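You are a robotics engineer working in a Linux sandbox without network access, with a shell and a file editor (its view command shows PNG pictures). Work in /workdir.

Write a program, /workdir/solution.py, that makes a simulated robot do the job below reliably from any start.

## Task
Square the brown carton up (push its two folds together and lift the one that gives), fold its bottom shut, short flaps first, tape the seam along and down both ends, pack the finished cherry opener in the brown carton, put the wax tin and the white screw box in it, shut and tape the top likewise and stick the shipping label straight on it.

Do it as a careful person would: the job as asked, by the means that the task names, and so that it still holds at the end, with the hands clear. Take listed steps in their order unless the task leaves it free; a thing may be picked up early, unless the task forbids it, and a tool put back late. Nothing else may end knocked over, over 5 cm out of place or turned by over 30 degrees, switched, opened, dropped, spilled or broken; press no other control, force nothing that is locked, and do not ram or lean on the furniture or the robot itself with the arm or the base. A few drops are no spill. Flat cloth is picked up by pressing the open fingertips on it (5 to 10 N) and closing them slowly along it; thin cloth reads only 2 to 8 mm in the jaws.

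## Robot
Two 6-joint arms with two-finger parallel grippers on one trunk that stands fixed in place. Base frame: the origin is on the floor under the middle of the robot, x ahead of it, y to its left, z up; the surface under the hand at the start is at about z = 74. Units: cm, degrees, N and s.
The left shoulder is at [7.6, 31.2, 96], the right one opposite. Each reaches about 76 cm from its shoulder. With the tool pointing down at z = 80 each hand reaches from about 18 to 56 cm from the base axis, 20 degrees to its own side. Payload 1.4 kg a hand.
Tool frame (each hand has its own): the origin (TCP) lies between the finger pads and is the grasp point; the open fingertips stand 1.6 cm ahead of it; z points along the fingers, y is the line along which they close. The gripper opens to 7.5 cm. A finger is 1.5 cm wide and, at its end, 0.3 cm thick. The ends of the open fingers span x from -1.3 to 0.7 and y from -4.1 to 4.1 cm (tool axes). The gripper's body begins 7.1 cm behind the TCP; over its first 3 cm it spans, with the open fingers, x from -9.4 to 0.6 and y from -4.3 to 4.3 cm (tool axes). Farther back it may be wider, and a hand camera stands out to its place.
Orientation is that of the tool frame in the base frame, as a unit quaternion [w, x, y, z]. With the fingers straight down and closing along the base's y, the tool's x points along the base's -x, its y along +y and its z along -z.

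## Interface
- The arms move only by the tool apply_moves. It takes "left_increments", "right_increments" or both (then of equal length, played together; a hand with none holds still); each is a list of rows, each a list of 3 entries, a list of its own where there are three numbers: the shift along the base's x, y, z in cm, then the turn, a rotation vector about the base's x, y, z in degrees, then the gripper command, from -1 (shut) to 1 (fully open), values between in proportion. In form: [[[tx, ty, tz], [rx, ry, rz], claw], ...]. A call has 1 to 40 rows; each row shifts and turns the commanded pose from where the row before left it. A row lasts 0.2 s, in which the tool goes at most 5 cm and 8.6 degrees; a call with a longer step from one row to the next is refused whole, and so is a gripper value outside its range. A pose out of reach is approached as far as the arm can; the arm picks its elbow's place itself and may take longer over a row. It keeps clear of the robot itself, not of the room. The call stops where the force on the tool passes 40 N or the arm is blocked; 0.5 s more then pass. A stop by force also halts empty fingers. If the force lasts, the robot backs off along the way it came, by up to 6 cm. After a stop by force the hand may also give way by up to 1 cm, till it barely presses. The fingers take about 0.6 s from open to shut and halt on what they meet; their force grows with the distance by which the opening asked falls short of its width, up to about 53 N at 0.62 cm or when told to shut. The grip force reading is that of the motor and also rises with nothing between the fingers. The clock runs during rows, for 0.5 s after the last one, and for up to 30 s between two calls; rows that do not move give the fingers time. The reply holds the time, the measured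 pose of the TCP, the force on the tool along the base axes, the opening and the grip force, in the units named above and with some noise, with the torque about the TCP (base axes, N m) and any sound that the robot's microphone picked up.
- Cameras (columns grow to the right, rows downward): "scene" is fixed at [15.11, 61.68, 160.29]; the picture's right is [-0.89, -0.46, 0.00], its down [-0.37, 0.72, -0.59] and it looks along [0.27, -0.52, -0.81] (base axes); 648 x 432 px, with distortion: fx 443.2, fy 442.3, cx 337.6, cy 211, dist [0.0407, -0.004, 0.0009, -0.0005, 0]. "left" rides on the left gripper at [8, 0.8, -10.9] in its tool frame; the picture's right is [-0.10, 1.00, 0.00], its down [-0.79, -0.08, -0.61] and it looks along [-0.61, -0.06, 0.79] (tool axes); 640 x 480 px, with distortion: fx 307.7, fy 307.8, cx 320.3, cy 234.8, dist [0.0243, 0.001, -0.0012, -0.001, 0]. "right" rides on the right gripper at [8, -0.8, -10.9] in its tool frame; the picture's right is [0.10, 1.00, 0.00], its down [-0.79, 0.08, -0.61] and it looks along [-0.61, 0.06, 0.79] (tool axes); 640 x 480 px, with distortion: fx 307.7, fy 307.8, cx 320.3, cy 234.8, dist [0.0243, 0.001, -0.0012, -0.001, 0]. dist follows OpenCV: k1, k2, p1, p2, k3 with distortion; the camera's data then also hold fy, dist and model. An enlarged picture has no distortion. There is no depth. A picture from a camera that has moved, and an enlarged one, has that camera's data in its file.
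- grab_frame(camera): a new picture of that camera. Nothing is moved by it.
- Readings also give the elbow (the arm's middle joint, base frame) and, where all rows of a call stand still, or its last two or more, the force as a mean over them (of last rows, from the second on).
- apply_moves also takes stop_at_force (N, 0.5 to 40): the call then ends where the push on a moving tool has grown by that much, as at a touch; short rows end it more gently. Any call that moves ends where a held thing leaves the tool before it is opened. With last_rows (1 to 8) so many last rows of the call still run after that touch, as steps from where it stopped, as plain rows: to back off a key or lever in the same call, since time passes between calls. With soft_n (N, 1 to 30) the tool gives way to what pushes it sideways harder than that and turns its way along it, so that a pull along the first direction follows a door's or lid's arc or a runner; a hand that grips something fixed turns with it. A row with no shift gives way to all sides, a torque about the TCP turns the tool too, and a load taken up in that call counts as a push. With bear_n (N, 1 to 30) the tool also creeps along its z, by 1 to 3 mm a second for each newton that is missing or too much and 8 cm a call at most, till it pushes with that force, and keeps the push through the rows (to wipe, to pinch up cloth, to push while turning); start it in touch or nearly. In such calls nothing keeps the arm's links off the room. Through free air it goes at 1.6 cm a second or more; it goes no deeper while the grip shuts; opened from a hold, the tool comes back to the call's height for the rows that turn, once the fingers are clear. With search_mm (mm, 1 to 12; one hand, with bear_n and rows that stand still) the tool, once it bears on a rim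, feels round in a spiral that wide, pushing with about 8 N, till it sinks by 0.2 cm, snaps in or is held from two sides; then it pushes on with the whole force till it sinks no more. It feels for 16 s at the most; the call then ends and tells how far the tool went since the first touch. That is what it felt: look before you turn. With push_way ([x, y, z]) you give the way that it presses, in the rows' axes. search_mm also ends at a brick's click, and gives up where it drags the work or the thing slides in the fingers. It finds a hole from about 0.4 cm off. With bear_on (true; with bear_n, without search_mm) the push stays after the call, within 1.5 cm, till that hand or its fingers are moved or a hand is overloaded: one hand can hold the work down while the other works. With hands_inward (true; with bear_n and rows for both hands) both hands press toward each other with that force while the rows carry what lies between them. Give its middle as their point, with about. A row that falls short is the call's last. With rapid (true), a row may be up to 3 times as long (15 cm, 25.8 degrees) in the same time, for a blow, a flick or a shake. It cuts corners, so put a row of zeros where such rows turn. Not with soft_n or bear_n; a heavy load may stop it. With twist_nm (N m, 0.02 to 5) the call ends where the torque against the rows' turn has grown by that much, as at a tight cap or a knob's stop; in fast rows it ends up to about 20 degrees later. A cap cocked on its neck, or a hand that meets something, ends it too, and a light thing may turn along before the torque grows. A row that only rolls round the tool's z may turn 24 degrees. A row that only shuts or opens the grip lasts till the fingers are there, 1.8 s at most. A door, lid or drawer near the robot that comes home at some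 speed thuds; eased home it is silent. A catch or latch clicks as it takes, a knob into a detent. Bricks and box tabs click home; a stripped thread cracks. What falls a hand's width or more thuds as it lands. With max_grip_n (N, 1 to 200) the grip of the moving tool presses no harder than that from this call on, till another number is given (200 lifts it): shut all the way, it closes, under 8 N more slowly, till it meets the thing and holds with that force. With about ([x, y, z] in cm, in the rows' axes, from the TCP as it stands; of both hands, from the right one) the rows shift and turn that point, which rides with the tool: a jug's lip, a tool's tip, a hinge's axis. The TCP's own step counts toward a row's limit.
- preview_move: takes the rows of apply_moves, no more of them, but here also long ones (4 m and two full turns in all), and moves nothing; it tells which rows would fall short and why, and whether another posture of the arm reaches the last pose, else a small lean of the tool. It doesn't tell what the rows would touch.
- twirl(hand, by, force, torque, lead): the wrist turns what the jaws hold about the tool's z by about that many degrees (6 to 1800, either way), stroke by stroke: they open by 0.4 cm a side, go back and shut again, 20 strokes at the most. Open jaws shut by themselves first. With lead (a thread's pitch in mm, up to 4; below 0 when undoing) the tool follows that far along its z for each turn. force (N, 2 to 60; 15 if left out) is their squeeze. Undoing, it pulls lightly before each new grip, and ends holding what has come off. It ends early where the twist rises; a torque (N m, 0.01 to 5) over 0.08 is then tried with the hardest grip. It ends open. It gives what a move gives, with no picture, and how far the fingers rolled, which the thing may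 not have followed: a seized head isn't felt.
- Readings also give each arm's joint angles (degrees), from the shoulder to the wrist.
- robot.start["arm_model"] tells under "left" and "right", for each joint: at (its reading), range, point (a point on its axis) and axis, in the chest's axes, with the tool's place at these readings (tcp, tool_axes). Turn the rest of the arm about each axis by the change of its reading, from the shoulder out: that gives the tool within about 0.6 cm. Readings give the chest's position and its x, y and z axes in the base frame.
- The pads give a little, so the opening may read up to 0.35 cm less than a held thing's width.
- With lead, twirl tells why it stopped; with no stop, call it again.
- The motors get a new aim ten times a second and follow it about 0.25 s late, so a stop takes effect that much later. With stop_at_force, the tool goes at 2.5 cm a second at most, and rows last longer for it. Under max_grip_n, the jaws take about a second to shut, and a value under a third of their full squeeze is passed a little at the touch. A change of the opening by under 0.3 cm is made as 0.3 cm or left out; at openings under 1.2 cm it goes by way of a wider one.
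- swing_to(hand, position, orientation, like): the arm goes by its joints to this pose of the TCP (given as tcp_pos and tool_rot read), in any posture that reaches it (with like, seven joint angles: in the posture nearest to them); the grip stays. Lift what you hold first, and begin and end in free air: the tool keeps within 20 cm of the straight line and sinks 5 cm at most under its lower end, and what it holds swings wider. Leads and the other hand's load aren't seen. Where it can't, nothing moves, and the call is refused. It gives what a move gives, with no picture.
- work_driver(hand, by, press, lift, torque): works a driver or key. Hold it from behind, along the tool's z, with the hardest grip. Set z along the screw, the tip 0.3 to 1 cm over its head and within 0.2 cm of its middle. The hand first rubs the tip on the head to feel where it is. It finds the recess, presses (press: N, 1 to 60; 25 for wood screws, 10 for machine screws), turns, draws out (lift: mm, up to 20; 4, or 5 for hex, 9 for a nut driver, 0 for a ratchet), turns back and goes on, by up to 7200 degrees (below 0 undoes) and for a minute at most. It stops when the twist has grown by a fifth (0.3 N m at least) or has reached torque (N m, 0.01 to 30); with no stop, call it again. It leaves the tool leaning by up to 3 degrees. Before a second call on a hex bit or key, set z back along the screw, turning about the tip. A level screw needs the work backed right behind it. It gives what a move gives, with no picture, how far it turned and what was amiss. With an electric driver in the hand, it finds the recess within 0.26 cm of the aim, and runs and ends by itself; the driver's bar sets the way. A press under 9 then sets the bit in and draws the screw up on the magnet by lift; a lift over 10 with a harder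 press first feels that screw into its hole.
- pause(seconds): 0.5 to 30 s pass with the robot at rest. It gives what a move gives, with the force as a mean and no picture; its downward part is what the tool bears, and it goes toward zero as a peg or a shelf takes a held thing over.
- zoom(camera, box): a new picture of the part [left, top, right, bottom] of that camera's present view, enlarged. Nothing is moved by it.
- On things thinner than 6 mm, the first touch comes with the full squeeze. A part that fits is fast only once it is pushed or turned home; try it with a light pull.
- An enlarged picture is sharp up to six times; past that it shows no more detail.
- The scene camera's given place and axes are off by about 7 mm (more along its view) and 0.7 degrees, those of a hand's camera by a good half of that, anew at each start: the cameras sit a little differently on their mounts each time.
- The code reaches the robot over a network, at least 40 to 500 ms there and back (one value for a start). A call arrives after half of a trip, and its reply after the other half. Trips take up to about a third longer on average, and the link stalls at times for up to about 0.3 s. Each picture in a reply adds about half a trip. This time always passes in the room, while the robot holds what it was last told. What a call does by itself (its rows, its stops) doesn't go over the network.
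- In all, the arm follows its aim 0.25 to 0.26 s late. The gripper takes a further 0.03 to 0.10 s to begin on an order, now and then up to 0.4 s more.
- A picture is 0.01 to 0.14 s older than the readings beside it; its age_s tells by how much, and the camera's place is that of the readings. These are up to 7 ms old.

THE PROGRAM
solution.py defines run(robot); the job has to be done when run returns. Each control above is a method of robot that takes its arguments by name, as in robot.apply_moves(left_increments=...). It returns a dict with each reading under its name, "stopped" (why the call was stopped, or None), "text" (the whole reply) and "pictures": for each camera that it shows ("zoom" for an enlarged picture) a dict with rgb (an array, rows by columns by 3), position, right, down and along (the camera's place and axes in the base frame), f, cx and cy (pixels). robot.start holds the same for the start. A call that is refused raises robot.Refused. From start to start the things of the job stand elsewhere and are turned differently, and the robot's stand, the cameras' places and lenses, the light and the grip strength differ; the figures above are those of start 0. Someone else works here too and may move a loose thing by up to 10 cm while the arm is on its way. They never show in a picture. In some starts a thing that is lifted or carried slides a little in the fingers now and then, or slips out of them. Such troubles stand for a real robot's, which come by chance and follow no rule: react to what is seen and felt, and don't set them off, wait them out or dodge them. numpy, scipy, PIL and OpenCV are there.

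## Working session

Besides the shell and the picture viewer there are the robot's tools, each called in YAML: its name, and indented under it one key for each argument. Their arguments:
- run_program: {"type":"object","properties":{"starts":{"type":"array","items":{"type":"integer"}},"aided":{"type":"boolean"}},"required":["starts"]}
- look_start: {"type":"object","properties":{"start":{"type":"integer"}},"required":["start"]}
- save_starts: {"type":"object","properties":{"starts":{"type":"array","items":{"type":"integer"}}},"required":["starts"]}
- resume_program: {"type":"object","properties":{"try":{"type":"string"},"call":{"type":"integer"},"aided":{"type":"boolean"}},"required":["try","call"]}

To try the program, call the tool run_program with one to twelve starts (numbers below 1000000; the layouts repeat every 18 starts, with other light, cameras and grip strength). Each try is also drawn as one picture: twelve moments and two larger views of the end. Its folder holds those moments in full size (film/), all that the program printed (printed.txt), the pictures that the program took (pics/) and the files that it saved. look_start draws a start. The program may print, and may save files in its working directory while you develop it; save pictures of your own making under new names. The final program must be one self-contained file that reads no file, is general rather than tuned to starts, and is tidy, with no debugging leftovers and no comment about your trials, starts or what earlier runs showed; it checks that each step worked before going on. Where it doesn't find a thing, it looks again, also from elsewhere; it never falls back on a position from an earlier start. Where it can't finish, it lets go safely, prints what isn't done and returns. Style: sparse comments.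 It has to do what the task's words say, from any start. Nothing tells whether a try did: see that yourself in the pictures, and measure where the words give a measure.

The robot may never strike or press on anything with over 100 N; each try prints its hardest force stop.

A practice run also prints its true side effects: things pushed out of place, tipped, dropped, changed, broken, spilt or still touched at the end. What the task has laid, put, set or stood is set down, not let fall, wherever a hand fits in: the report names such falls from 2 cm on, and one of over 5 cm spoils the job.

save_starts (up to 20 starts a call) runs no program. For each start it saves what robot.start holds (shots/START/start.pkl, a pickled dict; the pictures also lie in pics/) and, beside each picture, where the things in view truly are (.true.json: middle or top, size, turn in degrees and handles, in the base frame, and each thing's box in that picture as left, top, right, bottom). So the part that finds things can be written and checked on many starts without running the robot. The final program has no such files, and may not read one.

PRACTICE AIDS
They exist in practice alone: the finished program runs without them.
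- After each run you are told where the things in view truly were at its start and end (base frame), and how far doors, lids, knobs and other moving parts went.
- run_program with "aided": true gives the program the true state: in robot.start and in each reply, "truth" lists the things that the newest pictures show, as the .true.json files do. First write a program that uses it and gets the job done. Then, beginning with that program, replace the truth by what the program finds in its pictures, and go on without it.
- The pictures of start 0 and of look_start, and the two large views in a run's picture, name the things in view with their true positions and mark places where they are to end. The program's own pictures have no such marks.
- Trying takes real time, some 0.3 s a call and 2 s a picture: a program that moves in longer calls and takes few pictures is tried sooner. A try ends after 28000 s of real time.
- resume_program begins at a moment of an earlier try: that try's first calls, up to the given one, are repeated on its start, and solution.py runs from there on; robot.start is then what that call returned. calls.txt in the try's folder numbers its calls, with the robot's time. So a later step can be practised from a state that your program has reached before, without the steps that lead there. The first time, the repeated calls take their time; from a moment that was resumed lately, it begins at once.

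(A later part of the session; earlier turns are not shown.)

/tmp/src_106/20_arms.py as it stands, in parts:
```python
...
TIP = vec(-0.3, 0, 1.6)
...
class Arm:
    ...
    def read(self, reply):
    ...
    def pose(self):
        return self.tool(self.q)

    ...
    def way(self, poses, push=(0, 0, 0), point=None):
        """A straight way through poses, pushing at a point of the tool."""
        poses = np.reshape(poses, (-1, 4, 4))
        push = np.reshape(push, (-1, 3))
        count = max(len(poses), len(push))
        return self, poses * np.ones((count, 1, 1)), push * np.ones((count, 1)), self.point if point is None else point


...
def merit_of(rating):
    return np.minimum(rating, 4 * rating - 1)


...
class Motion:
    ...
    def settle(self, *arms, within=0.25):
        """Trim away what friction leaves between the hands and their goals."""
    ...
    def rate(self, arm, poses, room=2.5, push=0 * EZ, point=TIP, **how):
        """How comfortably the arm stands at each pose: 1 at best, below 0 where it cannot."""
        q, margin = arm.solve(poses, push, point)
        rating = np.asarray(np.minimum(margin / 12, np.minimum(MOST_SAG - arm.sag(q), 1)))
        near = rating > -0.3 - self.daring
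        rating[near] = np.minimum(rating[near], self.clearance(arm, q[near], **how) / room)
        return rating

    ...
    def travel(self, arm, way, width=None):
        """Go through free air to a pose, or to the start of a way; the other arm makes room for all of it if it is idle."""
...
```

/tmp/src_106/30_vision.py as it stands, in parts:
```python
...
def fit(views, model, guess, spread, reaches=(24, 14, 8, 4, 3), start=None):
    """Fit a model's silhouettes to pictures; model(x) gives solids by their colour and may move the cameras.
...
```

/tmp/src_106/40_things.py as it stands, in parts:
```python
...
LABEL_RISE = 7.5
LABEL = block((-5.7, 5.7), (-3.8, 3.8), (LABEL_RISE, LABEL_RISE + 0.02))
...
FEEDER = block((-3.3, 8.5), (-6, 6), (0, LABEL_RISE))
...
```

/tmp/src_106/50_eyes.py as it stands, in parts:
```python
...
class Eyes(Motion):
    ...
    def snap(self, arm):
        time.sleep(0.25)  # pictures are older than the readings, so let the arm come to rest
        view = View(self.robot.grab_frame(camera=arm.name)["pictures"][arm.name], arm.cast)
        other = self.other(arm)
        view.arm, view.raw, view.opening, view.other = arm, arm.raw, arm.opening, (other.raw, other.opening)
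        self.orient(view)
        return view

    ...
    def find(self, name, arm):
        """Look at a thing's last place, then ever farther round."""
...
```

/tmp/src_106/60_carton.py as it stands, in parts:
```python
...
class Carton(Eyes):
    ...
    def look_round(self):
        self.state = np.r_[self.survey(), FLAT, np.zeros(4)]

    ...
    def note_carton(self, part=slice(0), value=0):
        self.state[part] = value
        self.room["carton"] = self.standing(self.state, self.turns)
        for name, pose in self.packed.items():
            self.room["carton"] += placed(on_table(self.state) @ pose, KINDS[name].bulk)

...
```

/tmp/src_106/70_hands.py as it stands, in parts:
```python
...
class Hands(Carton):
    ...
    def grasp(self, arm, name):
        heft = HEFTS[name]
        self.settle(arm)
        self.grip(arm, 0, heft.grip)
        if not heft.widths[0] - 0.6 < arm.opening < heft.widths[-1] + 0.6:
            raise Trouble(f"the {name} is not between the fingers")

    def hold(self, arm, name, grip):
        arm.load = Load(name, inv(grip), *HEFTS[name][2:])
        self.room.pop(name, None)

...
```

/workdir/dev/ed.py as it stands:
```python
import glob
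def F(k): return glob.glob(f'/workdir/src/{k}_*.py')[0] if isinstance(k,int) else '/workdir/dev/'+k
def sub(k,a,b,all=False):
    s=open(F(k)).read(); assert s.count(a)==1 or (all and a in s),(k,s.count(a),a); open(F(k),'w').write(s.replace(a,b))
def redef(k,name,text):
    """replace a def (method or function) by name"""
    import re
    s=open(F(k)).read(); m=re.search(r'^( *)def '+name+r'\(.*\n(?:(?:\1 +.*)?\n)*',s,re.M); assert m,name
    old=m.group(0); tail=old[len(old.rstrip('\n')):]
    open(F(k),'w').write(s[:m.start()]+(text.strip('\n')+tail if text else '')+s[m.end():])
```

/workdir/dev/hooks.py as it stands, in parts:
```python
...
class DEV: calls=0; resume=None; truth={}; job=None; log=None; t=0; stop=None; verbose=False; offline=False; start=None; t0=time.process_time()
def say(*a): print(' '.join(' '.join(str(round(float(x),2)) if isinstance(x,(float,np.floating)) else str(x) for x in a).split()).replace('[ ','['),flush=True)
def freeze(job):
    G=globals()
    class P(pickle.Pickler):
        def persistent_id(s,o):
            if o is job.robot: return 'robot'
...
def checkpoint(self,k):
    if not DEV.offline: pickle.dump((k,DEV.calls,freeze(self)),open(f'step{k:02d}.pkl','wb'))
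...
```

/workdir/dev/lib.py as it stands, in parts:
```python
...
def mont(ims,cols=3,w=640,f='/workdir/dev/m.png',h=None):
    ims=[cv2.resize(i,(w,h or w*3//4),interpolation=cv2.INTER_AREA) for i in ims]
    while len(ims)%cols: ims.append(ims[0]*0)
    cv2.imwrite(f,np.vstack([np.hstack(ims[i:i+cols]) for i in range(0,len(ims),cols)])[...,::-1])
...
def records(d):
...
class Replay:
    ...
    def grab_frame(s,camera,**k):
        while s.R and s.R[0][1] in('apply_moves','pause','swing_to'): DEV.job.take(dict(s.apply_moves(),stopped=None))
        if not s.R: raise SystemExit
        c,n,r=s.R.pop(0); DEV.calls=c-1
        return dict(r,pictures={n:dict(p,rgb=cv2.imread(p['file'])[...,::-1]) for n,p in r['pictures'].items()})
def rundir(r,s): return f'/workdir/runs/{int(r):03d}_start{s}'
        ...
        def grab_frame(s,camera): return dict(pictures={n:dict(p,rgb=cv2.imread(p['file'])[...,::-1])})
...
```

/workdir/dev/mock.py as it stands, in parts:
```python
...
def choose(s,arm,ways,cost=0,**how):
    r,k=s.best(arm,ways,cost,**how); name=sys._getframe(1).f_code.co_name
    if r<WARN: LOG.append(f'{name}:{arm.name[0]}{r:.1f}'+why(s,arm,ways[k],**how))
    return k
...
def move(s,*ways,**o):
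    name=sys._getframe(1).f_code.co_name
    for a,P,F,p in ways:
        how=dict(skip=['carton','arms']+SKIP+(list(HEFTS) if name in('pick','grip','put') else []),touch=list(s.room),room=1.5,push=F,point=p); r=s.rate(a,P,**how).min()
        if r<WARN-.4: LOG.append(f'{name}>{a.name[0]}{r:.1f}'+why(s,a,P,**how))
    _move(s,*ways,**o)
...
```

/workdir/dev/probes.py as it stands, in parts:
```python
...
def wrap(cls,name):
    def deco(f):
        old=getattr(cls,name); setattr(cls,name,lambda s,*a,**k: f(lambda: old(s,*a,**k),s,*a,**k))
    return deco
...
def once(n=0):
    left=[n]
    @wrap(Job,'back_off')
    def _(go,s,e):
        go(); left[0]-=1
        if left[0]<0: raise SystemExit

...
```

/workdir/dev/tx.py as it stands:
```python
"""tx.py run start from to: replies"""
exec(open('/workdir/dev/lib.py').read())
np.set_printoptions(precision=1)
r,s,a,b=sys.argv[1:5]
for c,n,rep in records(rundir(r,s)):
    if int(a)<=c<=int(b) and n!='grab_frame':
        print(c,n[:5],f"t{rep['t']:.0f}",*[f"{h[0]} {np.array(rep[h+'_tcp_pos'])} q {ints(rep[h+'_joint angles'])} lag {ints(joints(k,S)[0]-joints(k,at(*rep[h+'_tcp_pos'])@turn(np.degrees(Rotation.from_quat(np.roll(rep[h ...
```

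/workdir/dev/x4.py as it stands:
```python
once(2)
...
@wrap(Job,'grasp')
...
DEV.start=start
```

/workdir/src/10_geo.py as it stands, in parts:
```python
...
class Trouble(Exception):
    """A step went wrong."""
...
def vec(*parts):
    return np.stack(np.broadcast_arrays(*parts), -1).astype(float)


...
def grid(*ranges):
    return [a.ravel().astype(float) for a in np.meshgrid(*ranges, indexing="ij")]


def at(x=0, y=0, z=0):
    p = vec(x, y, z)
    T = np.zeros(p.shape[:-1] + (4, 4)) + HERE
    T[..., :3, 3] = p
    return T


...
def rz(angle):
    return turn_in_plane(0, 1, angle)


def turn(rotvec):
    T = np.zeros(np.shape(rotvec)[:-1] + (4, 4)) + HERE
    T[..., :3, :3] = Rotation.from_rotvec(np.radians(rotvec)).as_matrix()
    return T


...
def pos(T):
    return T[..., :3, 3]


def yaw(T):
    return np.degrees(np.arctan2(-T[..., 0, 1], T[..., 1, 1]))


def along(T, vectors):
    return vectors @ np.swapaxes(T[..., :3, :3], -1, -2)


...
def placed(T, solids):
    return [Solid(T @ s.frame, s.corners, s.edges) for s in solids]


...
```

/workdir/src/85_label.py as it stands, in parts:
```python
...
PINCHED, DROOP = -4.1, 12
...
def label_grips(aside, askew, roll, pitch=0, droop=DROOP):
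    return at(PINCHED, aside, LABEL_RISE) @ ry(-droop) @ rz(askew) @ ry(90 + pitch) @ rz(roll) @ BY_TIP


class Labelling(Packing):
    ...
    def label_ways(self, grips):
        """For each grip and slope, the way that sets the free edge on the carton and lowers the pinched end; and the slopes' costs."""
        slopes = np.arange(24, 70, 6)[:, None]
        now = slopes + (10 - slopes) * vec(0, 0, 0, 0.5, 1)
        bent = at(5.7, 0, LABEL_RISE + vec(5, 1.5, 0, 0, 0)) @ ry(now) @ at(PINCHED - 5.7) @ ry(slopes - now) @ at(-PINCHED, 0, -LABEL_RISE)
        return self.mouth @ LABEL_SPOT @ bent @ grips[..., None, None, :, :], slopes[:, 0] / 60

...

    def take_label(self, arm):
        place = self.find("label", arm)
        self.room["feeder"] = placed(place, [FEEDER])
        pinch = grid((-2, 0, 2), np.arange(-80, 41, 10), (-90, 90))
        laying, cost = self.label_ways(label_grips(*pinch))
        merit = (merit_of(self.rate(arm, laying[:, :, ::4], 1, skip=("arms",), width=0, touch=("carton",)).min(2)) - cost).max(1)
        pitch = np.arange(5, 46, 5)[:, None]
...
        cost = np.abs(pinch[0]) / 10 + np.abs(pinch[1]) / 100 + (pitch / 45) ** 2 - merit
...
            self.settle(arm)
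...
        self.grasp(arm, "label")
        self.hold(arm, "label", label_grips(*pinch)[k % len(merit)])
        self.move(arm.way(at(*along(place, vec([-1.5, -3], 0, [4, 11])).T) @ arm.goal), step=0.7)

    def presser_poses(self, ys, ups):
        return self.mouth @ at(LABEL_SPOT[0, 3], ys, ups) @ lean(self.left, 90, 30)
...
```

```bash
cd /workdir && cat > /tmp/e.py <<'E'
exec(open('/workdir/dev/ed.py').read())
redef(85,'take_label','''
    def sight_label(self, arm, place):
        """The label's place as seen from close by, which cancels the errors of the arm's present posture."""
        pinch = at(PINCHED, 0, LABEL_RISE)
        x, match = fit([self.snap(arm)], lambda x: {white: placed(place @ pinch @ at(*x[:3]) @ turn(x[3:]) @ inv(pinch), [LABEL])},
                       np.zeros(6), (1.5, 1.5, 1.5, 2, 2, 3), (36, 24, 16, 10, 6, 4, 3))
        if match < 0.5:
            raise Trouble("the label is not where it was")
        return place @ pinch @ at(*x[:3]) @ rz(x[5]) @ inv(pinch)

    def take_label(self, arm):
        place = self.find("label", arm)
        self.room["feeder"] = placed(place, [FEEDER])
        pinch = grid((-2, 0, 2), np.arange(-80, 41, 10), (-90, 90))
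        laying, cost = self.label_ways(label_grips(*pinch))
        merit = (merit_of(self.rate(arm, laying[:, :, ::4], 1, skip=("arms",), width=0, touch=("carton",)).min(2)) - cost).max(1)
        pitch = np.arange(5, 46, 5)[:, None]
        ways = at([-4, -2.8, 0], 0, [2.5, 0.3, 0]) @ label_grips(*pinch, pitch, 0).reshape(-1, 1, 4, 4)
        cost = np.abs(pinch[0]) / 10 + np.abs(pinch[1]) / 100 + (pitch / 45) ** 2 - merit
        k = self.choose(arm, place @ ways, cost.ravel(), width=3, skip=("label", "arms"), touch=("feeder",), room=1.5)
        self.travel(arm, place @ ways[k], 3)
        for grip in ways[k, 1:]:
            self.settle(arm)
            place = self.sight_label(arm, place)
            self.move(arm.way(place @ grip), step=0.7)
        self.grasp(arm, "label")
        self.hold(arm, "label", label_grips(*pinch)[k % len(merit)])
        self.move(arm.way(at(*along(place, vec([-1.5, -3], 0, [4, 11])).T) @ arm.goal), step=0.7)
''')
open('/workdir/dev/x4.py','w').write('''
once(2)
@wrap(Job,'sight_label')
def _(go,s,arm,place):
    r=go(); P=at(PINCHED,0,LABEL_RISE); e=inv(place@P)@r@P; say(f' #{DEV.calls} sight',pos(e),yaw(e),f'm{DEV.match:.2f}'); DEV.lp=r; return r
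@wrap(Job,'grasp')
def _(go,s,arm,name):
    s.settle(arm); p=s.sight_label(arm,DEV.lp); e=inv(p)@arm.pose@at(*TIP); say('tip',pos(e),'axis',np.round(e[:3,2]*100),'close',np.round(e[:3,1]*100))
    go(); say('opening',arm.opening); s.snap(arm)
def start(j,k):
    j.look_round(); keep=j.room['carton']; j.state=np.r_[41,0,0,90,90,90,90,90.]; j.turns=-1; j.sealed=True; j.note_carton(); j.room['flat']=keep
    checkpoint(j,13)
    j.take_label(j.right); j.snap(j.right); say('done',j.right.opening); j.robot.grab_frame(camera='scene')
DEV.start=start
''')
E
python3 /tmp/e.py; python3 dev/build.py x4.py
```

```text
2307 lines
```

run_program:
  starts: [201,214,206,5,10,11]

```text
start 201: the program ran to its end; ended at 99 s after 51 calls; force stops 0; side effects: order label is still touched; picture: runs/107_start201/film.png
truly, at the start (base frame, cm): brown carton middle [30.9, -8.0, 74.2], turned -78.0 degrees; finished cherry opener middle [32.4, 24.4, 76.0], turned -175.0 degrees; brown carton inside top [25.6, -9.1, 82.6], turned -78.0 degrees; wax tin middle [59.4, 26.0, 75.1], turned 79.0 degrees; white screw box middle [54.5, 17.3, 75.0], turned -101.0 degrees; shipping label middle [55.5, -46.0, 81.5], turned -56.0 degrees; brown carton back wall middle [34.2, -24.1, 75.1], turned to 178.0 degrees (shut 90.0, open 0.0); brown carton back top flap middle [44.3, -22.0, 75.1], turned to 0.0 degrees (shut 90.0, open 0.0); brown carton back bottom flap middle [24.2, -26.2, 75.1], turned to 0.0 degrees (shut 90.0, open 0.0); brown carton left top flap middle [39.2, 0.7, 74.9], turned to 0.0 degrees (shut 90.0, open 0.0); brown carton left wall middle [29.6, -1.3, 74.9], turned to 2.0 degrees (shut 90.0, open 0.0); brown carton front top flap middle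 [41.0, -5.9, 74.2], turned to 0.0 degrees (shut 90.0, open 0.0); brown carton front bottom flap middle [20.9, -10.0, 74.2], turned to 0.0 degrees (shut 90.0, open 0.0); brown carton left bottom flap middle [19.9, -3.3, 74.9], turned to 0.0 degrees (shut 90.0, open 0.0); leaflet middle [61.2, -13.2, 87.3], turned -90.0 degrees; blue tape gun middle [30.4, -47.6, 76.9], turned 10.0 degrees
truly, at the end (base frame, cm): finished cherry opener middle [32.4, 24.4, 76.0], turned -175.0 degrees; brown carton inside top [25.6, -9.1, 82.6], turned -78.0 degrees; wax tin middle [59.4, 26.0, 75.1], turned 79.0 degrees; white screw box middle [54.5, 17.3, 75.0], turned -101.0 degrees; shipping label middle [51.6, -47.0, 88.8], turned -67.0 degrees; label feeder middle [57.7, -44.6, 77.7], turned -56.0 degrees; blue tape gun middle [30.4, -47.6, 76.9], turned 10.0 degrees; brown carton back top flap middle [44.3, -22.0, 75.1], turned to 0.0 degrees (shut 90.0, open 0.0); brown carton back wall middle [34.2, -24.1, 75.1], turned to 178.0 degrees (shut 90.0, open 0.0); wax rag middle [43.5, 54.3, 90.1], its own corners [[32.7, 64.8, 90.1], [32.8, 44.1, 90.1], [53.7, 44.1, 90.1], [53.6, 64.9, 90.1]], 100% lying open; brown carton back bottom flap middle [24.2, -26.2, 75.1], turned to 0.0 degrees (shut 90.0, open 0.0); leaflet middle [61.2, -13.2, 87.3], turned -90.0 degrees; glue bottle middle [66.8, 47.0, 98.7], turned -90.0 degrees; bit block middle [63.8, 57.5, 91.5], turned -90.0 degrees
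truly, parts that move: brown carton back wall turns from 90 (shut) to 0 (open) degrees: 178 at the start, 178 to 178 on the way, 178 at the end; brown carton back top flap turns from 90 (shut) to 0 (open) degrees: 0 at the start, 0 to 0 on the way, 0 at the end; brown carton back bottom flap turns from 90 (shut) to 0 (open) degrees: 0 at the start, 0 to 0 on the way, 0 at the end; brown carton left top flap turns from 90 (shut) to 0 (open) degrees: 0 at the start, 0 to 0 on the way, 0 at the end; brown carton left wall turns from 90 (shut) to 0 (open) degrees: 2 at the start, 2 to 2 on the way, 2 at the end; brown carton front top flap turns from 90 (shut) to 0 (open) degrees: 0 at the start, 0 to 0 on the way, 0 at the end; brown carton front bottom flap turns from 90 (shut) to 0 (open) degrees: 0 at the start, 0 to 0 on the way, 0 at the end; brown carton left bottom flap turns from 90 (shut) to 0 (open) degrees: 0 at the start, 0 to 0 on the way, 0 at the end

start 214: the program ran to its end; ended at 101 s after 52 calls; force stops 0; side effects: order label is still touched; picture: runs/107_start214/film.png
truly, at the start (base frame, cm): brown carton middle [42.1, 4.2, 74.2], turned -76.0 degrees; finished cherry opener middle [37.1, 37.5, 76.0], turned -179.0 degrees; brown carton inside top [36.8, 2.9, 82.6], turned -76.0 degrees; wax tin middle [67.7, 38.3, 75.1], turned -147.0 degrees; white screw box middle [57.1, 31.0, 75.0], turned 116.0 degrees; shipping label middle [72.0, -35.8, 81.5], turned -66.0 degrees; brown carton front bottom flap middle [32.1, 1.7, 74.2], turned to 0.0 degrees (shut 90.0, open 0.0); brown carton back bottom flap middle [36.0, -14.3, 75.1], turned to 0.0 degrees (shut 90.0, open 0.0); brown carton left bottom flap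 middle [30.9, 8.4, 74.9], turned to 0.0 degrees (shut 90.0, open 0.0); brown carton left wall middle [40.5, 10.8, 74.9], turned to 2.0 degrees (shut 90.0, open 0.0); brown carton back wall middle [46.0, -11.8, 75.1], turned to 178.0 degrees (shut 90.0, open 0.0); brown carton left top flap middle [50.1, 13.1, 74.9], turned to 0.0 degrees (shut 90.0, open 0.0); brown carton front top flap middle [52.0, 6.6, 74.2], turned to 0.0 degrees (shut 90.0, open 0.0); brown carton back top flap middle [56.0, -9.4, 75.1], turned to 0.0 degrees (shut 90.0, open 0.0); blue tape gun middle [40.4, -37.6, 76.9], turned 10.0 degrees
truly, at the end (base frame, cm): brown carton middle [42.1, 4.2, 74.2], turned -76.0 degrees; finished cherry opener middle [37.1, 37.5, 76.0], turned -179.0 degrees; wax tin middle [67.7, 38.3, 75.1], turned -147.0 degrees; white screw box middle [57.1, 31.0, 75.0], turned 116.0 degrees; shipping label middle [68.3, -36.6, 89.3], turned -70.0 degrees; label feeder middle [74.4, -34.7, 77.7], turned -66.0 degrees; blue tape gun middle [40.4, -37.6, 76.9], turned 10.0 degrees; brown carton back wall middle [46.0, -11.8, 75.1], turned to 178.0 degrees (shut 90.0, open 0.0); leaflet middle [72.6, -0.1, 87.3], turned -89.0 degrees; brown carton back bottom flap middle [36.0, -14.3, 75.1], turned to 0.0 degrees (shut 90.0, open 0.0); wax rag middle [53.5, 64.3, 90.1], its own corners [[42.7, 74.8, 90.1], [42.8, 54.1, 90.1], [63.7, 54.1, 90.1], [63.6, 74.9, 90.1]], 100% lying open
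truly, parts that move: brown carton front bottom flap turns from 90 (shut) to 0 (open) degrees: 0 at the start, 0 to 0 on the way, 0 at the end; brown carton back bottom flap turns from 90 (shut) to 0 (open) degrees: 0 at the start, 0 to 0 on the way, 0 at the end; brown carton left bottom flap turns from 90 (shut) to 0 (open) degrees: 0 at the start, 0 to 0 on the way, 0 at the end; brown carton left wall turns from 90 (shut) to 0 (open) degrees: 2 at the start, 2 to 2 on the way, 2 at the end; brown carton back wall turns from 90 (shut) to 0 (open) degrees: 178 at the start, 178 to 178 on the way, 178 at the end; brown carton left top flap turns from 90 (shut) to 0 (open) degrees: 0 at the start, 0 to 0 on the way, 0 at the end; brown carton front top flap turns from 90 (shut) to 0 (open) degrees: 0 at the start, 0 to 0 on the way, 0 at the end; brown carton back top flap turns from 90 (shut) to 0 (open) degrees: 0 at the start, 0 to 0 on the way, 0 at the end

start 206: the program ran to its end; ended at 96 s after 49 calls; force stops 0; side effects: order label is still touched; picture: runs/107_start206/film.png
truly, at the start (base frame, cm): brown carton middle [31.0, 2.0, 74.2], turned -86.0 degrees; finished cherry opener middle [29.5, 33.7, 76.0], turned 179.0 degrees; brown carton inside top [25.6, 1.6, 82.6], turned -86.0 degrees; wax tin middle [57.7, 39.3, 75.1], turned -120.0 degrees; white screw box middle [52.1, 27.1, 75.0], turned 43.0 degrees; shipping label middle [61.6, -34.7, 81.5], turned -93.0 degrees; brown carton front bottom flap middle [20.8, 1.2, 74.2], turned to 0.0 degrees (shut 90.0, open 0.0); brown carton back wall middle [32.3, -14.4, 75.1], turned to 178.0 degrees (shut 90.0, open 0.0); brown carton back bottom flap middle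 [22.1, -15.2, 75.1], turned to 0.0 degrees (shut 90.0, open 0.0); brown carton left wall middle [30.5, 8.8, 74.9], turned to 2.0 degrees (shut 90.0, open 0.0); brown carton left bottom flap middle [20.7, 8.0, 74.9], turned to 0.0 degrees (shut 90.0, open 0.0); brown carton front top flap middle [41.2, 2.8, 74.2], turned to 0.0 degrees (shut 90.0, open 0.0); brown carton back top flap middle [42.5, -13.6, 75.1], turned to 0.0 degrees (shut 90.0, open 0.0); brown carton left top flap middle [40.3, 9.5, 74.9], turned to 0.0 degrees (shut 90.0, open 0.0); leaflet middle [58.8, -2.3, 87.3], turned -85.0 degrees; blue tape gun middle [30.4, -37.6, 76.9], turned 10.0 degrees
truly, at the end (base frame, cm): brown carton middle [31.0, 2.0, 74.2], turned -86.0 degrees; finished cherry opener middle [29.5, 33.7, 76.0], turned 179.0 degrees; brown carton inside top [25.6, 1.6, 82.6], turned -86.0 degrees; wax tin middle [57.7, 39.3, 75.1], turned -120.0 degrees; white screw box middle [52.1, 27.1, 75.0], turned 43.0 degrees; shipping label middle [57.2, -34.2, 89.0], turned -93.0 degrees; label feeder middle [64.2, -34.9, 77.7], turned -93.0 degrees; blue tape gun middle [30.4, -37.6, 76.9], turned 10.0 degrees; brown carton back top flap middle [42.5, -13.6, 75.1], turned to 0.0 degrees (shut 90.0, open 0.0); brown carton back wall middle [32.3, -14.4, 75.1], turned to 178.0 degrees (shut 90.0, open 0.0); leaflet middle [58.8, -2.3, 87.3], turned -85.0 degrees; wax rag middle [43.5, 64.3, 90.1], its own corners [[32.7, 74.8, 90.1], [32.8, 54.1, 90.1], [53.7, 54.1, 90.1], [53.6, 74.9, 90.1]], 100% lying open; brown carton front top flap middle [41.2, 2.8, 74.2], turned to 0.0 degrees (shut 90.0, open 0.0); glue bottle middle [66.8, 57.0, 98.7], turned -90.0 degrees
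truly, parts that move: brown carton front bottom flap turns from 90 (shut) to 0 (open) degrees: 0 at the start, 0 to 0 on the way, 0 at the end; brown carton back wall turns from 90 (shut) to 0 (open) degrees: 178 at the start, 178 to 178 on the way, 178 at the end; brown carton back bottom flap turns from 90 (shut) to 0 (open) degrees: 0 at the start, 0 to 0 on the way, 0 at the end; brown carton left wall turns from 90 (shut) to 0 (open) degrees: 2 at the start, 2 to 2 on the way, 2 at the end; brown carton left bottom flap turns from 90 (shut) to 0 (open) degrees: 0 at the start, 0 to 0 on the way, 0 at the end; brown carton front top flap turns from 90 (shut) to 0 (open) degrees: 0 at the start, 0 to 0 on the way, 0 at the end; brown carton back top flap turns from 90 (shut) to 0 (open) degrees: 0 at the start, 0 to 0 on the way, 0 at the end; brown carton left top flap turns from 90 (shut) to 0 (open) degrees: 0 at the start, 0 to 0 on the way, 0 at the end

start 5: the program ran to its end; ended at 85 s after 40 calls; force stops 0; side effects: none; picture: runs/107_start5/film.png
truly, at the start (base frame, cm): brown carton middle [47.1, 11.8, 74.2], turned -93.0 degrees; finished cherry opener middle [43.7, 41.6, 76.0], turned -179.0 degrees; brown carton inside top [41.6, 12.0, 82.6], turned -93.0 degrees; wax tin middle [68.8, 29.9, 75.1], turned 39.0 degrees; white screw box middle [76.6, 39.2, 75.0], turned -104.0 degrees; shipping label middle [76.1, -29.7, 81.5], turned -125.0 degrees; brown carton back bottom flap middle [36.0, -4.2, 75.1], turned to 0.0 degrees (shut 90.0, open 0.0); brown carton back wall middle [46.3, -4.7, 75.1], turned to 178.0 degrees (shut 90.0, open 0.0); brown carton front bottom flap middle [36.8, 12.3, 74.2], turned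 to 0.0 degrees (shut 90.0, open 0.0); brown carton left bottom flap middle [37.5, 19.0, 74.9], turned to 0.0 degrees (shut 90.0, open 0.0); brown carton left wall middle [47.4, 18.5, 74.9], turned to 2.0 degrees (shut 90.0, open 0.0); brown carton back top flap middle [56.5, -5.2, 75.1], turned to 0.0 degrees (shut 90.0, open 0.0); brown carton left top flap middle [57.3, 18.0, 74.9], turned to 0.0 degrees (shut 90.0, open 0.0); blue tape gun middle [45.4, -32.6, 76.9], turned 10.0 degrees; brown carton front top flap middle [57.3, 11.3, 74.2], turned to 0.0 degrees (shut 90.0, open 0.0)
truly, at the end (base frame, cm): brown carton middle [47.1, 11.8, 74.2], turned -93.0 degrees; finished cherry opener middle [43.7, 41.6, 76.0], turned -179.0 degrees; wax tin middle [68.8, 29.9, 75.1], turned 39.0 degrees; white screw box middle [76.6, 39.2, 75.0], turned -104.0 degrees; shipping label middle [76.1, -29.7, 81.5], turned -125.0 degrees; label feeder middle [78.2, -31.2, 77.7], turned -125.0 degrees; blue tape gun middle [45.4, -32.6, 76.9], turned 10.0 degrees; brown carton back top flap middle [56.5, -5.2, 75.1], turned to 0.0 degrees (shut 90.0, open 0.0); leaflet middle [72.9, 0.7, 87.3], turned -94.0 degrees; brown carton back wall middle [46.3, -4.7, 75.1], turned to 178.0 degrees (shut 90.0, open 0.0); brown carton front top flap middle [57.3, 11.3, 74.2], turned to 0.0 degrees (shut 90.0, open 0.0); brown carton back bottom flap middle [36.0, -4.2, 75.1], turned to 0.0 degrees (shut 90.0, open 0.0); brown carton left bottom flap middle [37.5, 19.0, 74.9], turned to 0.0 degrees (shut 90.0, open 0.0); brown carton left top flap middle [57.3, 18.0, 74.9], turned to 0.0 degrees (shut 90.0, open 0.0)
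truly, parts that move: brown carton back bottom flap turns from 90 (shut) to 0 (open) degrees: 0 at the start, 0 to 0 on the way, 0 at the end; brown carton back wall turns from 90 (shut) to 0 (open) degrees: 178 at the start, 178 to 178 on the way, 178 at the end; brown carton front bottom flap turns from 90 (shut) to 0 (open) degrees: 0 at the start, 0 to 0 on the way, 0 at the end; brown carton left bottom flap turns from 90 (shut) to 0 (open) degrees: 0 at the start, 0 to 0 on the way, 0 at the end; brown carton left wall turns from 90 (shut) to 0 (open) degrees: 2 at the start, 2 to 2 on the way, 2 at the end; brown carton back top flap turns from 90 (shut) to 0 (open) degrees: 0 at the start, 0 to 0 on the way, 0 at the end; brown carton left top flap turns from 90 (shut) to 0 (open) degrees: 0 at the start, 0 to 0 on the way, 0 at the end; brown carton front top flap turns from 90 (shut) to 0 (open) degrees: 0 at the start, 0 to 0 on the way, 0 at the end

start 10: the program ran to its end; ended at 106 s after 52 calls; force stops 0; side effects: order label is still touched; picture: runs/107_start10/film.png
truly, at the start (base frame, cm): brown carton middle [35.7, -8.3, 74.2], turned -96.0 degrees; finished cherry opener middle [31.1, 21.9, 76.0], turned -179.0 degrees; brown carton inside top [30.3, -7.8, 82.6], turned -96.0 degrees; wax tin middle [50.5, 25.0, 75.1], turned 150.0 degrees; white screw box middle [62.9, 28.1, 75.0], turned 23.0 degrees; shipping label middle [65.0, -45.5, 81.5], turned -81.0 degrees; blue tape gun middle [35.4, -47.6, 76.9], turned 10.0 degrees; brown carton left wall middle [36.3, -1.6, 74.9], turned to 2.0 degrees (shut 90.0, open 0.0); brown carton left bottom flap middle [26.5, -0.6, 74.9], turned to 0.0 degrees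 (shut 90.0, open 0.0); brown carton left top flap middle [46.2, -2.6, 74.9], turned to 0.0 degrees (shut 90.0, open 0.0); brown carton right bottom flap middle [23.6, -30.5, 74.5], turned to -0.0 degrees (shut 90.0, open 0.0); brown carton right wall middle [33.4, -31.5, 74.5], turned to 2.0 degrees (shut 90.0, open 0.0); brown carton front bottom flap middle [25.5, -7.3, 74.2], turned to 0.0 degrees (shut 90.0, open 0.0); brown carton back bottom flap middle [23.9, -23.7, 75.1], turned to 0.0 degrees (shut 90.0, open 0.0); brown carton back wall middle [34.1, -24.7, 75.1], turned to 178.0 degrees (shut 90.0, open 0.0); brown carton front top flap middle [45.9, -9.3, 74.2], turned to 0.0 degrees (shut 90.0, open 0.0)
truly, at the end (base frame, cm): finished cherry opener middle [31.1, 21.9, 76.0], turned -179.0 degrees; brown carton inside top [30.3, -7.8, 82.6], turned -96.0 degrees; wax tin middle [50.5, 25.0, 75.1], turned 150.0 degrees; white screw box middle [62.9, 28.1, 75.0], turned 23.0 degrees; shipping label middle [60.8, -46.0, 88.8], turned -88.0 degrees; label feeder middle [67.5, -45.1, 77.7], turned -81.0 degrees; blue tape gun middle [35.4, -47.6, 76.9], turned 10.0 degrees; brown carton back top flap middle [44.3, -25.7, 75.1], turned to 0.0 degrees (shut 90.0, open 0.0); wax rag middle [48.5, 54.3, 90.1], its own corners [[37.7, 64.8, 90.1], [37.8, 44.1, 90.1], [58.7, 44.1, 90.1], [58.6, 64.9, 90.1]], 100% lying open; brown carton back wall middle [34.1, -24.7, 75.1], turned to 178.0 degrees (shut 90.0, open 0.0); leaflet middle [64.5, -11.6, 87.3], turned -97.0 degrees; brown carton front top flap middle [45.9, -9.3, 74.2], turned to 0.0 degrees (shut 90.0, open 0.0); brown carton back bottom flap middle [23.9, -23.7, 75.1], turned to 0.0 degrees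 (shut 90.0, open 0.0); glue bottle middle [71.8, 47.0, 98.7], turned -90.0 degrees
truly, parts that move: brown carton left wall turns from 90 (shut) to 0 (open) degrees: 2 at the start, 2 to 2 on the way, 2 at the end; brown carton left bottom flap turns from 90 (shut) to 0 (open) degrees: 0 at the start, 0 to 0 on the way, 0 at the end; brown carton left top flap turns from 90 (shut) to 0 (open) degrees: 0 at the start, 0 to 0 on the way, 0 at the end; brown carton right bottom flap turns from 90 (shut) to 0 (open) degrees: -0 at the start, -0 to -0 on the way, -0 at the end; brown carton right wall turns from 90 (shut) to 0 (open) degrees: 2 at the start, 2 to 2 on the way, 2 at the end; brown carton front bottom flap turns from 90 (shut) to 0 (open) degrees: 0 at the start, 0 to 0 on the way, 0 at the end; brown carton back bottom flap turns from 90 (shut) to 0 (open) degrees: 0 at the start, 0 to 0 on the way, 0 at the end; brown carton back wall turns from 90 (shut) to 0 (open) degrees: 178 at the start, 178 to 178 on the way, 178 at the end

start 11: the program ran to its end; ended at 103 s after 53 calls; force stops 0; side effects: order label is still touched; picture: runs/107_start11/film.png
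truly, at the start (base frame, cm): brown carton middle [38.0, 2.8, 74.2], turned -77.0 degrees; finished cherry opener middle [45.6, 29.6, 76.0], turned 179.0 degrees; brown carton inside top [32.7, 1.6, 82.6], turned -77.0 degrees; wax tin middle [67.1, 32.2, 75.1], turned 132.0 degrees; white screw box middle [65.5, 16.7, 75.0], turned -1.0 degrees; shipping label middle [76.8, -39.0, 81.5], turned -85.0 degrees; brown carton left wall middle [36.5, 9.4, 74.9], turned to 2.0 degrees (shut 90.0, open 0.0); brown carton left top flap middle [46.1, 11.6, 74.9], turned to 0.0 degrees (shut 90.0, open 0.0); brown carton left bottom flap middle [26.9, 7.2, 74.9], turned to 0.0 degrees (shut 90.0, open 0.0); brown carton front bottom flap middle [28.0, 0.5, 74.2], turned to 0.0 degrees (shut 90.0, open 0.0); brown carton back bottom flap middle [31.7, -15.5, 75.1], turned to 0.0 degrees (shut 90.0, open 0.0); brown carton front top flap middle [48.0, 5.1, 74.2], turned to 0.0 degrees (shut 90.0, open 0.0); brown carton back wall middle [41.7, -13.2, 75.1], turned to 178.0 degrees (shut 90.0, open 0.0); brown carton back top flap middle [51.7, -11.0, 75.1], turned to 0.0 degrees (shut 90.0, open 0.0)
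truly, at the end (base frame, cm): brown carton middle [38.0, 2.8, 74.2], turned -77.0 degrees; finished cherry opener middle [45.6, 29.6, 76.0], turned 179.0 degrees; brown carton inside top [32.7, 1.6, 82.6], turned -77.0 degrees; wax tin middle [67.1, 32.2, 75.1], turned 132.0 degrees; white screw box middle [65.5, 16.7, 75.0], turned -1.0 degrees; shipping label middle [72.8, -39.0, 88.5], turned -86.0 degrees; label feeder middle [79.3, -38.7, 77.7], turned -85.0 degrees; blue tape gun middle [45.4, -42.6, 76.9], turned 10.0 degrees; leaflet middle [76.2, -9.3, 87.3], turned -90.0 degrees; brown carton back top flap middle [51.7, -11.0, 75.1], turned to 0.0 degrees (shut 90.0, open 0.0); brown carton back wall middle [41.7, -13.2, 75.1], turned to 178.0 degrees (shut 90.0, open 0.0); wax rag middle [58.5, 59.3, 90.1], its own corners [[47.7, 69.8, 90.1], [47.8, 49.1, 90.1], [68.7, 49.1, 90.1], [68.6, 69.9, 90.1]], 100% lying open
truly, parts that move: brown carton left wall turns from 90 (shut) to 0 (open) degrees: 2 at the start, 2 to 2 on the way, 2 at the end; brown carton left top flap turns from 90 (shut) to 0 (open) degrees: 0 at the start, 0 to 0 on the way, 0 at the end; brown carton left bottom flap turns from 90 (shut) to 0 (open) degrees: 0 at the start, 0 to 0 on the way, 0 at the end; brown carton front bottom flap turns from 90 (shut) to 0 (open) degrees: 0 at the start, 0 to 0 on the way, 0 at the end; brown carton back bottom flap turns from 90 (shut) to 0 (open) degrees: 0 at the start, 0 to 0 on the way, 0 at the end; brown carton front top flap turns from 90 (shut) to 0 (open) degrees: 0 at the start, 0 to 0 on the way, 0 at the end; brown carton back wall turns from 90 (shut) to 0 (open) degrees: 178 at the start, 178 to 178 on the way, 178 at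 the end; brown carton back top flap turns from 90 (shut) to 0 (open) degrees: 0 at the start, 0 to 0 on the way, 0 at the end
```

```bash
cd /workdir; for s in 201 214 206 5 10 11; do echo == $s; grep -v '^ *$' runs/107_start$s/printed.txt | cut -c1-170 | grep -v "locate [^l]" | tail -9; done
```

```text
== 201
found [31.5 -15.9 11.9] lea 51 -13 0 gun 45 -50 11 ope 31 25 5 tin 58 27 0 lab 55 -46 34 box 53 18 73
#38 locate label 55 -46 34
#41 sight [-0.1 -0.1 -0.4] -0.39 m0.91
#44 sight [0. 0.2 -0. ] -0.39 m0.85
#46 sight [0.1 0.1 0.1] 0.33 m0.89
tip [-4.2 1.9 7.6] axis [55. -67. -50.] close [32. -38. 87.]
opening 0.02
done 0.02
== 214
found [43.3 -4.6 12.5] lea 63 -2 -1 gun 54 -41 11 ope 37 37 -1 tin 68 37 0 lab 71 -37 22 box 57 30 116
#38 locate label 71 -37 22
#41 sight [-0.5 -0.3 -0.4] -0.38 m0.93
#44 sight [0. 0.3 -0. ] -0.16 m0.82
#47 sight [0. 0.1 0.1] 0.15 m0.81
tip [-4. -0.2 7.5] axis [78. -46. -42.] close [36. -21. 91.]
opening 0.02
done 0.02
== 206
found [31. -6.1 5. ] lea 49 -3 6 gun 45 -39 12 ope 29 34 -1 tin 57 40 0 lab 61 -34 -3 box 51 28 45
#38 locate label 61 -34 -2
#40 sight [0.2 -0.3 -0.4] -0.3 m0.98
#42 sight [0. 0. -0.2] 0.15 m0.96
#44 sight [-0. 0.3 0. ] -0.01 m0.88
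tip [-4.1 -0.3 7.6] axis [87. 0. -49.] close [49. 0. 87.]
opening 0.02
done 0.02
== 5
                                                             ~^^^^^^^^^^^^^^^^^^^^^^^^^^^^^^^^
  File "solution.py", line 2298, in _
    r=go(); P=at(PINCHED,0,LABEL_RISE); e=inv(place@P)@r@P; say(f' #{DEV.calls} sight',pos(e),yaw(e),f'm{DEV.match:.2f}'); DEV.lp=r; return r
  File "solution.py", line 2203, in <lambda>
    old=getattr(cls,name); setattr(cls,name,lambda s,*a,**k: f(lambda: old(s,*a,**k),s,*a,**k))
                                                                       ~~~^^^^^^^^^^
  File "solution.py", line 1967, in sight_label
    raise Trouble("the label is not where it was")
<run_path>.Trouble: the label is not where it was
== 10
found [34. -15.7 -3.7] lea 54 -9 -5 gun 51 -48 13 ope 29 23 2 tin 48 27 0 lab 65 -44 10 box 61 30 28
#38 locate label 65 -44 11
#41 sight [-0.5 -0.1 -0.2] -0.18 m1.01
#44 sight [-0. 0.2 -0. ] 0.27 m0.97
#47 sight [0.3 -0.1 0. ] 0.04 m0.90
tip [-4.3 0.1 7.4] axis [81. -30. -50.] close [47. -17. 87.]
opening 0.03
done 0.03
== 11
found [40.1 -4.5 14. ] lea 67 -8 1 gun 61 -44 13 ope 46 31 0 tin 67 34 0 lab 78 -38 6 box 65 18 7
#38 locate label 78 -38 6
#41 sight [-0.2 -0.4 -0.1] -0.02 m1.01
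#45 sight [0. 0. 0.] 0.07 m0.98
#48 sight [0.1 0.3 -0. ] -0.02 m0.86
tip [-4.1 -0.3 7.6] axis [87. -0. -50.] close [50. -0. 87.]
opening 0.03
done 0.03
```

```bash
cd /workdir && grep -v '^ *$' runs/107_start5/printed.txt | cut -c1-170 | grep -E "label|found" | head; cat > /tmp/a.py <<'E'
exec(open('/workdir/dev/lib.py').read())
def P(r,s,c):
    Q={c:p['file'] for c,n,r in records(rundir(r,s))[1:] for p in r['pictures'].values()}; return cv2.imread(Q[min(Q,key=lambda k:abs(k-c))])[...,::-1]
mont([P(107,5,38),P(107,5,40),P(107,214,41),P(107,214,47),P(107,201,46),P(107,201,48)],3,560)
E
dev/py /tmp/a.py
```

```text
found [45.6 3.3 -3. ] lea 63 1 -4 gun 59 -35 10 ope 43 42 0 tin 68 29 0 lab 75 -30 -35 box 75 39 63
#38 locate label 75 -30 -35
    j.take_label(j.right); j.snap(j.right); say('done',j.right.opening); j.robot.grab_frame(camera='scene')
  File "solution.py", line 1983, in take_label
    place = self.sight_label(arm, place)
  File "solution.py", line 1967, in sight_label
    raise Trouble("the label is not where it was")
<run_path>.Trouble: the label is not where it was
```

View /workdir/dev/m.png

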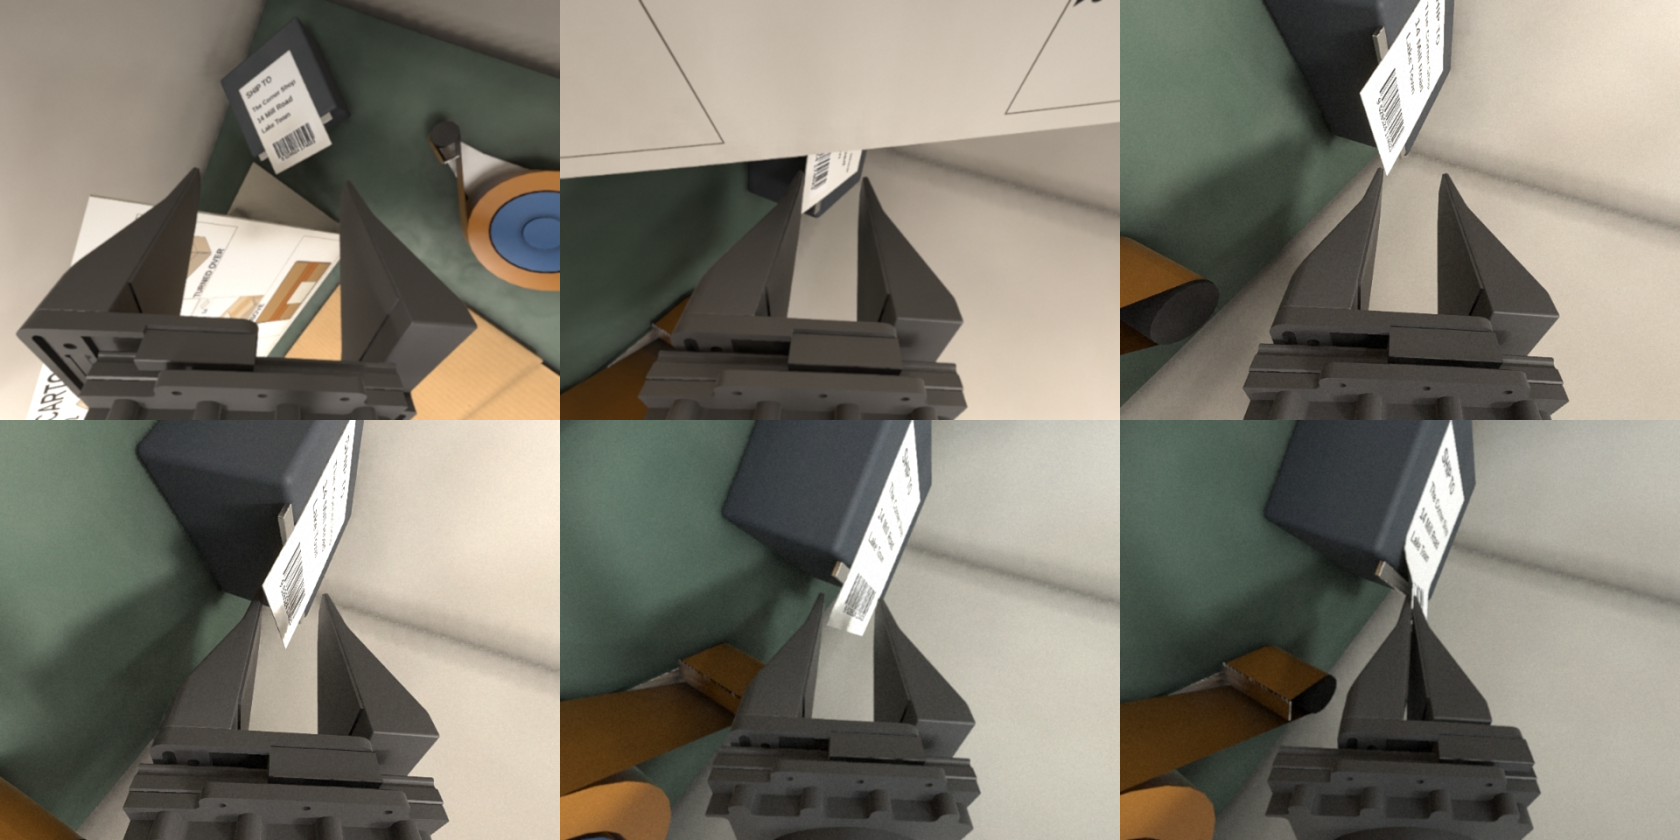

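```bash
cd /workdir; dev/py dev/tx.py 106 206 673 677 r | cut -c1-150; dev/py dev/tx.py 106 206 687 694 r | cut -c1-150;  dev/py dev/tx.py 107 206 41 47 r | cut -c1-150; for s in 201 214 10 11; do dev/py dev/tx.py 107 $s 42 50 r | cut -c1-150; done
```

```text
673 apply t1511 r [ 51.6 -34.   83.6] q -13 26 0 135 -32 83 85 lag 0 0 0 0 0 0 F -1 0 0 o2.98 g0 |  
674 apply t1512 r [ 51.9 -34.   83.8] q -13 26 0 134 -32 83 86 lag 0 0 0 0 0 1 F 0 -1 -1 o2.98 g0 |  
675 apply t1514 r [ 56.  -34.1  84. ] q -12 32 0 124 -27 84 86 lag 0 0 0 0 -1 1 F -2 0 1 o2.98 g0 |  
676 apply t1515 r [ 54.9 -34.   83.2] q -12 31 0 125 -25 83 86 lag 0 1 -1 -2 -1 0 F 0 -1 1 o0.0 g40 | stopped in row 1 (right hand): the force on the 
677 apply t1516 r [ 55.  -34.   83.2] q -12 31 0 124 -25 84 86 lag 0 0 0 0 0 0 F 0 0 0 o2.0 g0 |  
687 apply t1532 r [ 52.1 -34.   84.1] q -9 27 0 139 -44 94 94 lag 0 0 0 0 0 0 F 0 1 0 o3.01 g0 |  
688 apply t1533 r [ 52.1 -33.9  83.8] q -9 28 0 139 -44 94 95 lag 0 0 0 0 0 0 F 1 -2 1 o3.01 g0 |  
689 apply t1535 r [ 55.8 -34.   84. ] q -8 32 0 130 -39 94 95 lag 0 1 -1 0 -1 0 F -2 0 1 o3.01 g0 |  
690 apply t1536 r [ 56.  -34.   83.7] q -8 33 0 129 -39 95 95 lag 0 1 0 0 0 0 F -1 0 -2 o3.01 g0 |  
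691 apply t1537 r [ 56.5 -34.1  84.9] q -8 32 0 129 -40 95 95 lag 0 1 0 1 -1 0 F -1 0 1 o0.02 g54 |  
692 apply t1541 r [ 53.  -33.8  94. ] q -8 9 0 131 -16 95 95 lag 0 0 0 0 0 0 F 0 0 0 o0.02 g52 |  
693 apply t1545 r [41.8  1.8 99.2] q 23 22 0 104 2 39 54 lag 0 1 0 0 0 -1 F 2 1 1 o0.02 g53 |  
694 apply t1546 r [41.9  1.9 98.9] q 23 23 0 104 2 38 53 lag 0 0 0 0 0 0 F 3 1 0 o0.02 g53 |  
41 apply t87 r [ 53.  -34.3  83.5] q -13 33 0 137 -51 82 87 lag 0 0 0 -1 0 0 F 0 1 2 o3.04 g0 |  
43 apply t89 r [ 55.8 -34.5  83.2] q -13 37 0 130 -49 82 87 lag 0 0 0 0 0 0 F -1 1 1 o3.04 g0 |  
45 apply t91 r [ 56.3 -34.6  84.1] q -13 37 0 130 -50 82 88 lag 0 0 0 2 0 0 F -1 -1 2 o0.02 g49 |  
47 apply t96 r [ 52.7 -34.2  93.5] q -13 12 0 134 -27 82 87 lag 0 0 0 0 0 0 F 2 0 -2 o0.02 g50 |  
42 apply t89 r [ 46.6 -47.7  83.4] q -35 31 0 142 -55 74 80 lag 0 0 0 0 -1 0 F -2 0 2 o3.01 g0 |  
43 apply t90 r [ 46.7 -47.9  83.5] q -35 31 0 142 -55 75 80 lag 0 0 0 0 0 0 F -1 0 1 o3.01 g0 |  
45 apply t92 r [ 49.  -46.1  83.5] q -30 33 0 140 -55 80 83 lag 0 0 0 0 0 0 F 1 -1 -3 o3.01 g0 |  
47 apply t94 r [ 49.3 -46.1  84.2] q -30 32 0 140 -57 79 84 lag 0 0 0 1 -1 0 F -1 0 1 o0.02 g50 |  
49 apply t98 r [ 46.4 -47.5  93.8] q -34 7 0 139 -28 76 81 lag 0 0 0 1 0 0 F -1 0 -3 o0.02 g50 |  
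42 apply t90 r [ 63.1 -37.9  83.7] q -14 48 0 112 -49 86 83 lag 0 1 0 0 -1 1 F -2 0 1 o3.04 g0 |  
43 apply t91 r [ 63.4 -38.   83.8] q -13 48 0 112 -49 86 84 lag 0 0 0 0 0 0 F -2 0 1 o3.04 g0 |  
45 apply t93 r [ 66.  -36.5  83.8] q -11 51 0 105 -46 89 85 lag 0 1 0 0 0 0 F 2 -2 -2 o3.04 g0 |  
46 apply t94 r [ 66.  -36.5  83.6] q -11 51 0 105 -46 89 85 lag 0 1 0 0 0 0 F 1 0 0 o3.04 g0 |  
48 apply t96 r [ 66.2 -36.5  84.4] q -11 51 0 105 -47 88 84 lag 0 1 0 1 0 1 F -3 1 2 o0.02 g55 |  
50 apply t100 r [ 63.2 -37.5  93.9] q -13 31 0 111 -30 87 84 lag 0 0 1 0 0 0 F 4 -2 -1 o0.02 g54 |  
42 apply t94 r [ 56.2 -45.9  82.2] q -26 41 0 120 -40 78 79 lag 0 0 0 -1 0 1 F -2 0 1 o3.0 g0 |  
43 apply t94 r [ 56.4 -45.8  82.3] q -26 41 0 120 -40 78 79 lag 0 0 0 -1 0 1 F -2 1 1 o3.0 g0 |  
45 apply t97 r [ 59.3 -45.2  82.3] q -23 45 0 113 -39 80 81 lag 0 0 0 0 0 0 F -2 0 0 o3.0 g0 |  
46 apply t98 r [ 59.2 -45.2  82. ] q -23 45 0 113 -38 80 80 lag 0 0 0 0 0 0 F -2 0 -3 o3.0 g0 |  
48 apply t100 r [ 59.7 -45.3  83.2] q -24 44 0 113 -40 79 80 lag 0 1 0 1 -1 0 F -3 1 4 o0.03 g57 |  
50 apply t105 r [ 56.2 -45.5  92.3] q -26 24 0 117 -20 78 80 lag 0 -1 0 0 0 0 F 1 1 -2 o0.03 g57 |  
42 apply t90 r [ 68.2 -39.7  82.1] q -18 58 0 81 -15 69 77 lag 0 1 0 -1 0 0 F -3 1 0 o3.04 g0 |  
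43 apply t91 r [ 68.3 -39.6  82. ] q -18 59 0 81 -16 69 77 lag 0 0 0 -1 0 0 F -2 1 0 o3.04 g0 |  
44 apply t92 r [ 68.5 -39.7  82.3] q -18 59 0 81 -16 69 77 lag 0 0 0 0 0 0 F 0 1 -2 o3.04 g0 |  
46 apply t94 r [ 71.3 -39.4  82.3] q -17 64 0 70 -11 70 77 lag 0 1 -1 0 0 0 F -3 1 0 o3.04 g0 |  
47 apply t96 r [ 71.3 -39.4  82. ] q -16 65 0 69 -10 70 78 lag 0 1 0 0 0 0 F -3 1 1 o3.04 g0 |  
49 apply t97 r [ 71.6 -39.6  83. ] q -17 64 0 69 -11 70 78 lag 0 1 0 0 -1 0 F -2 0 2 o0.03 g47 |  
```

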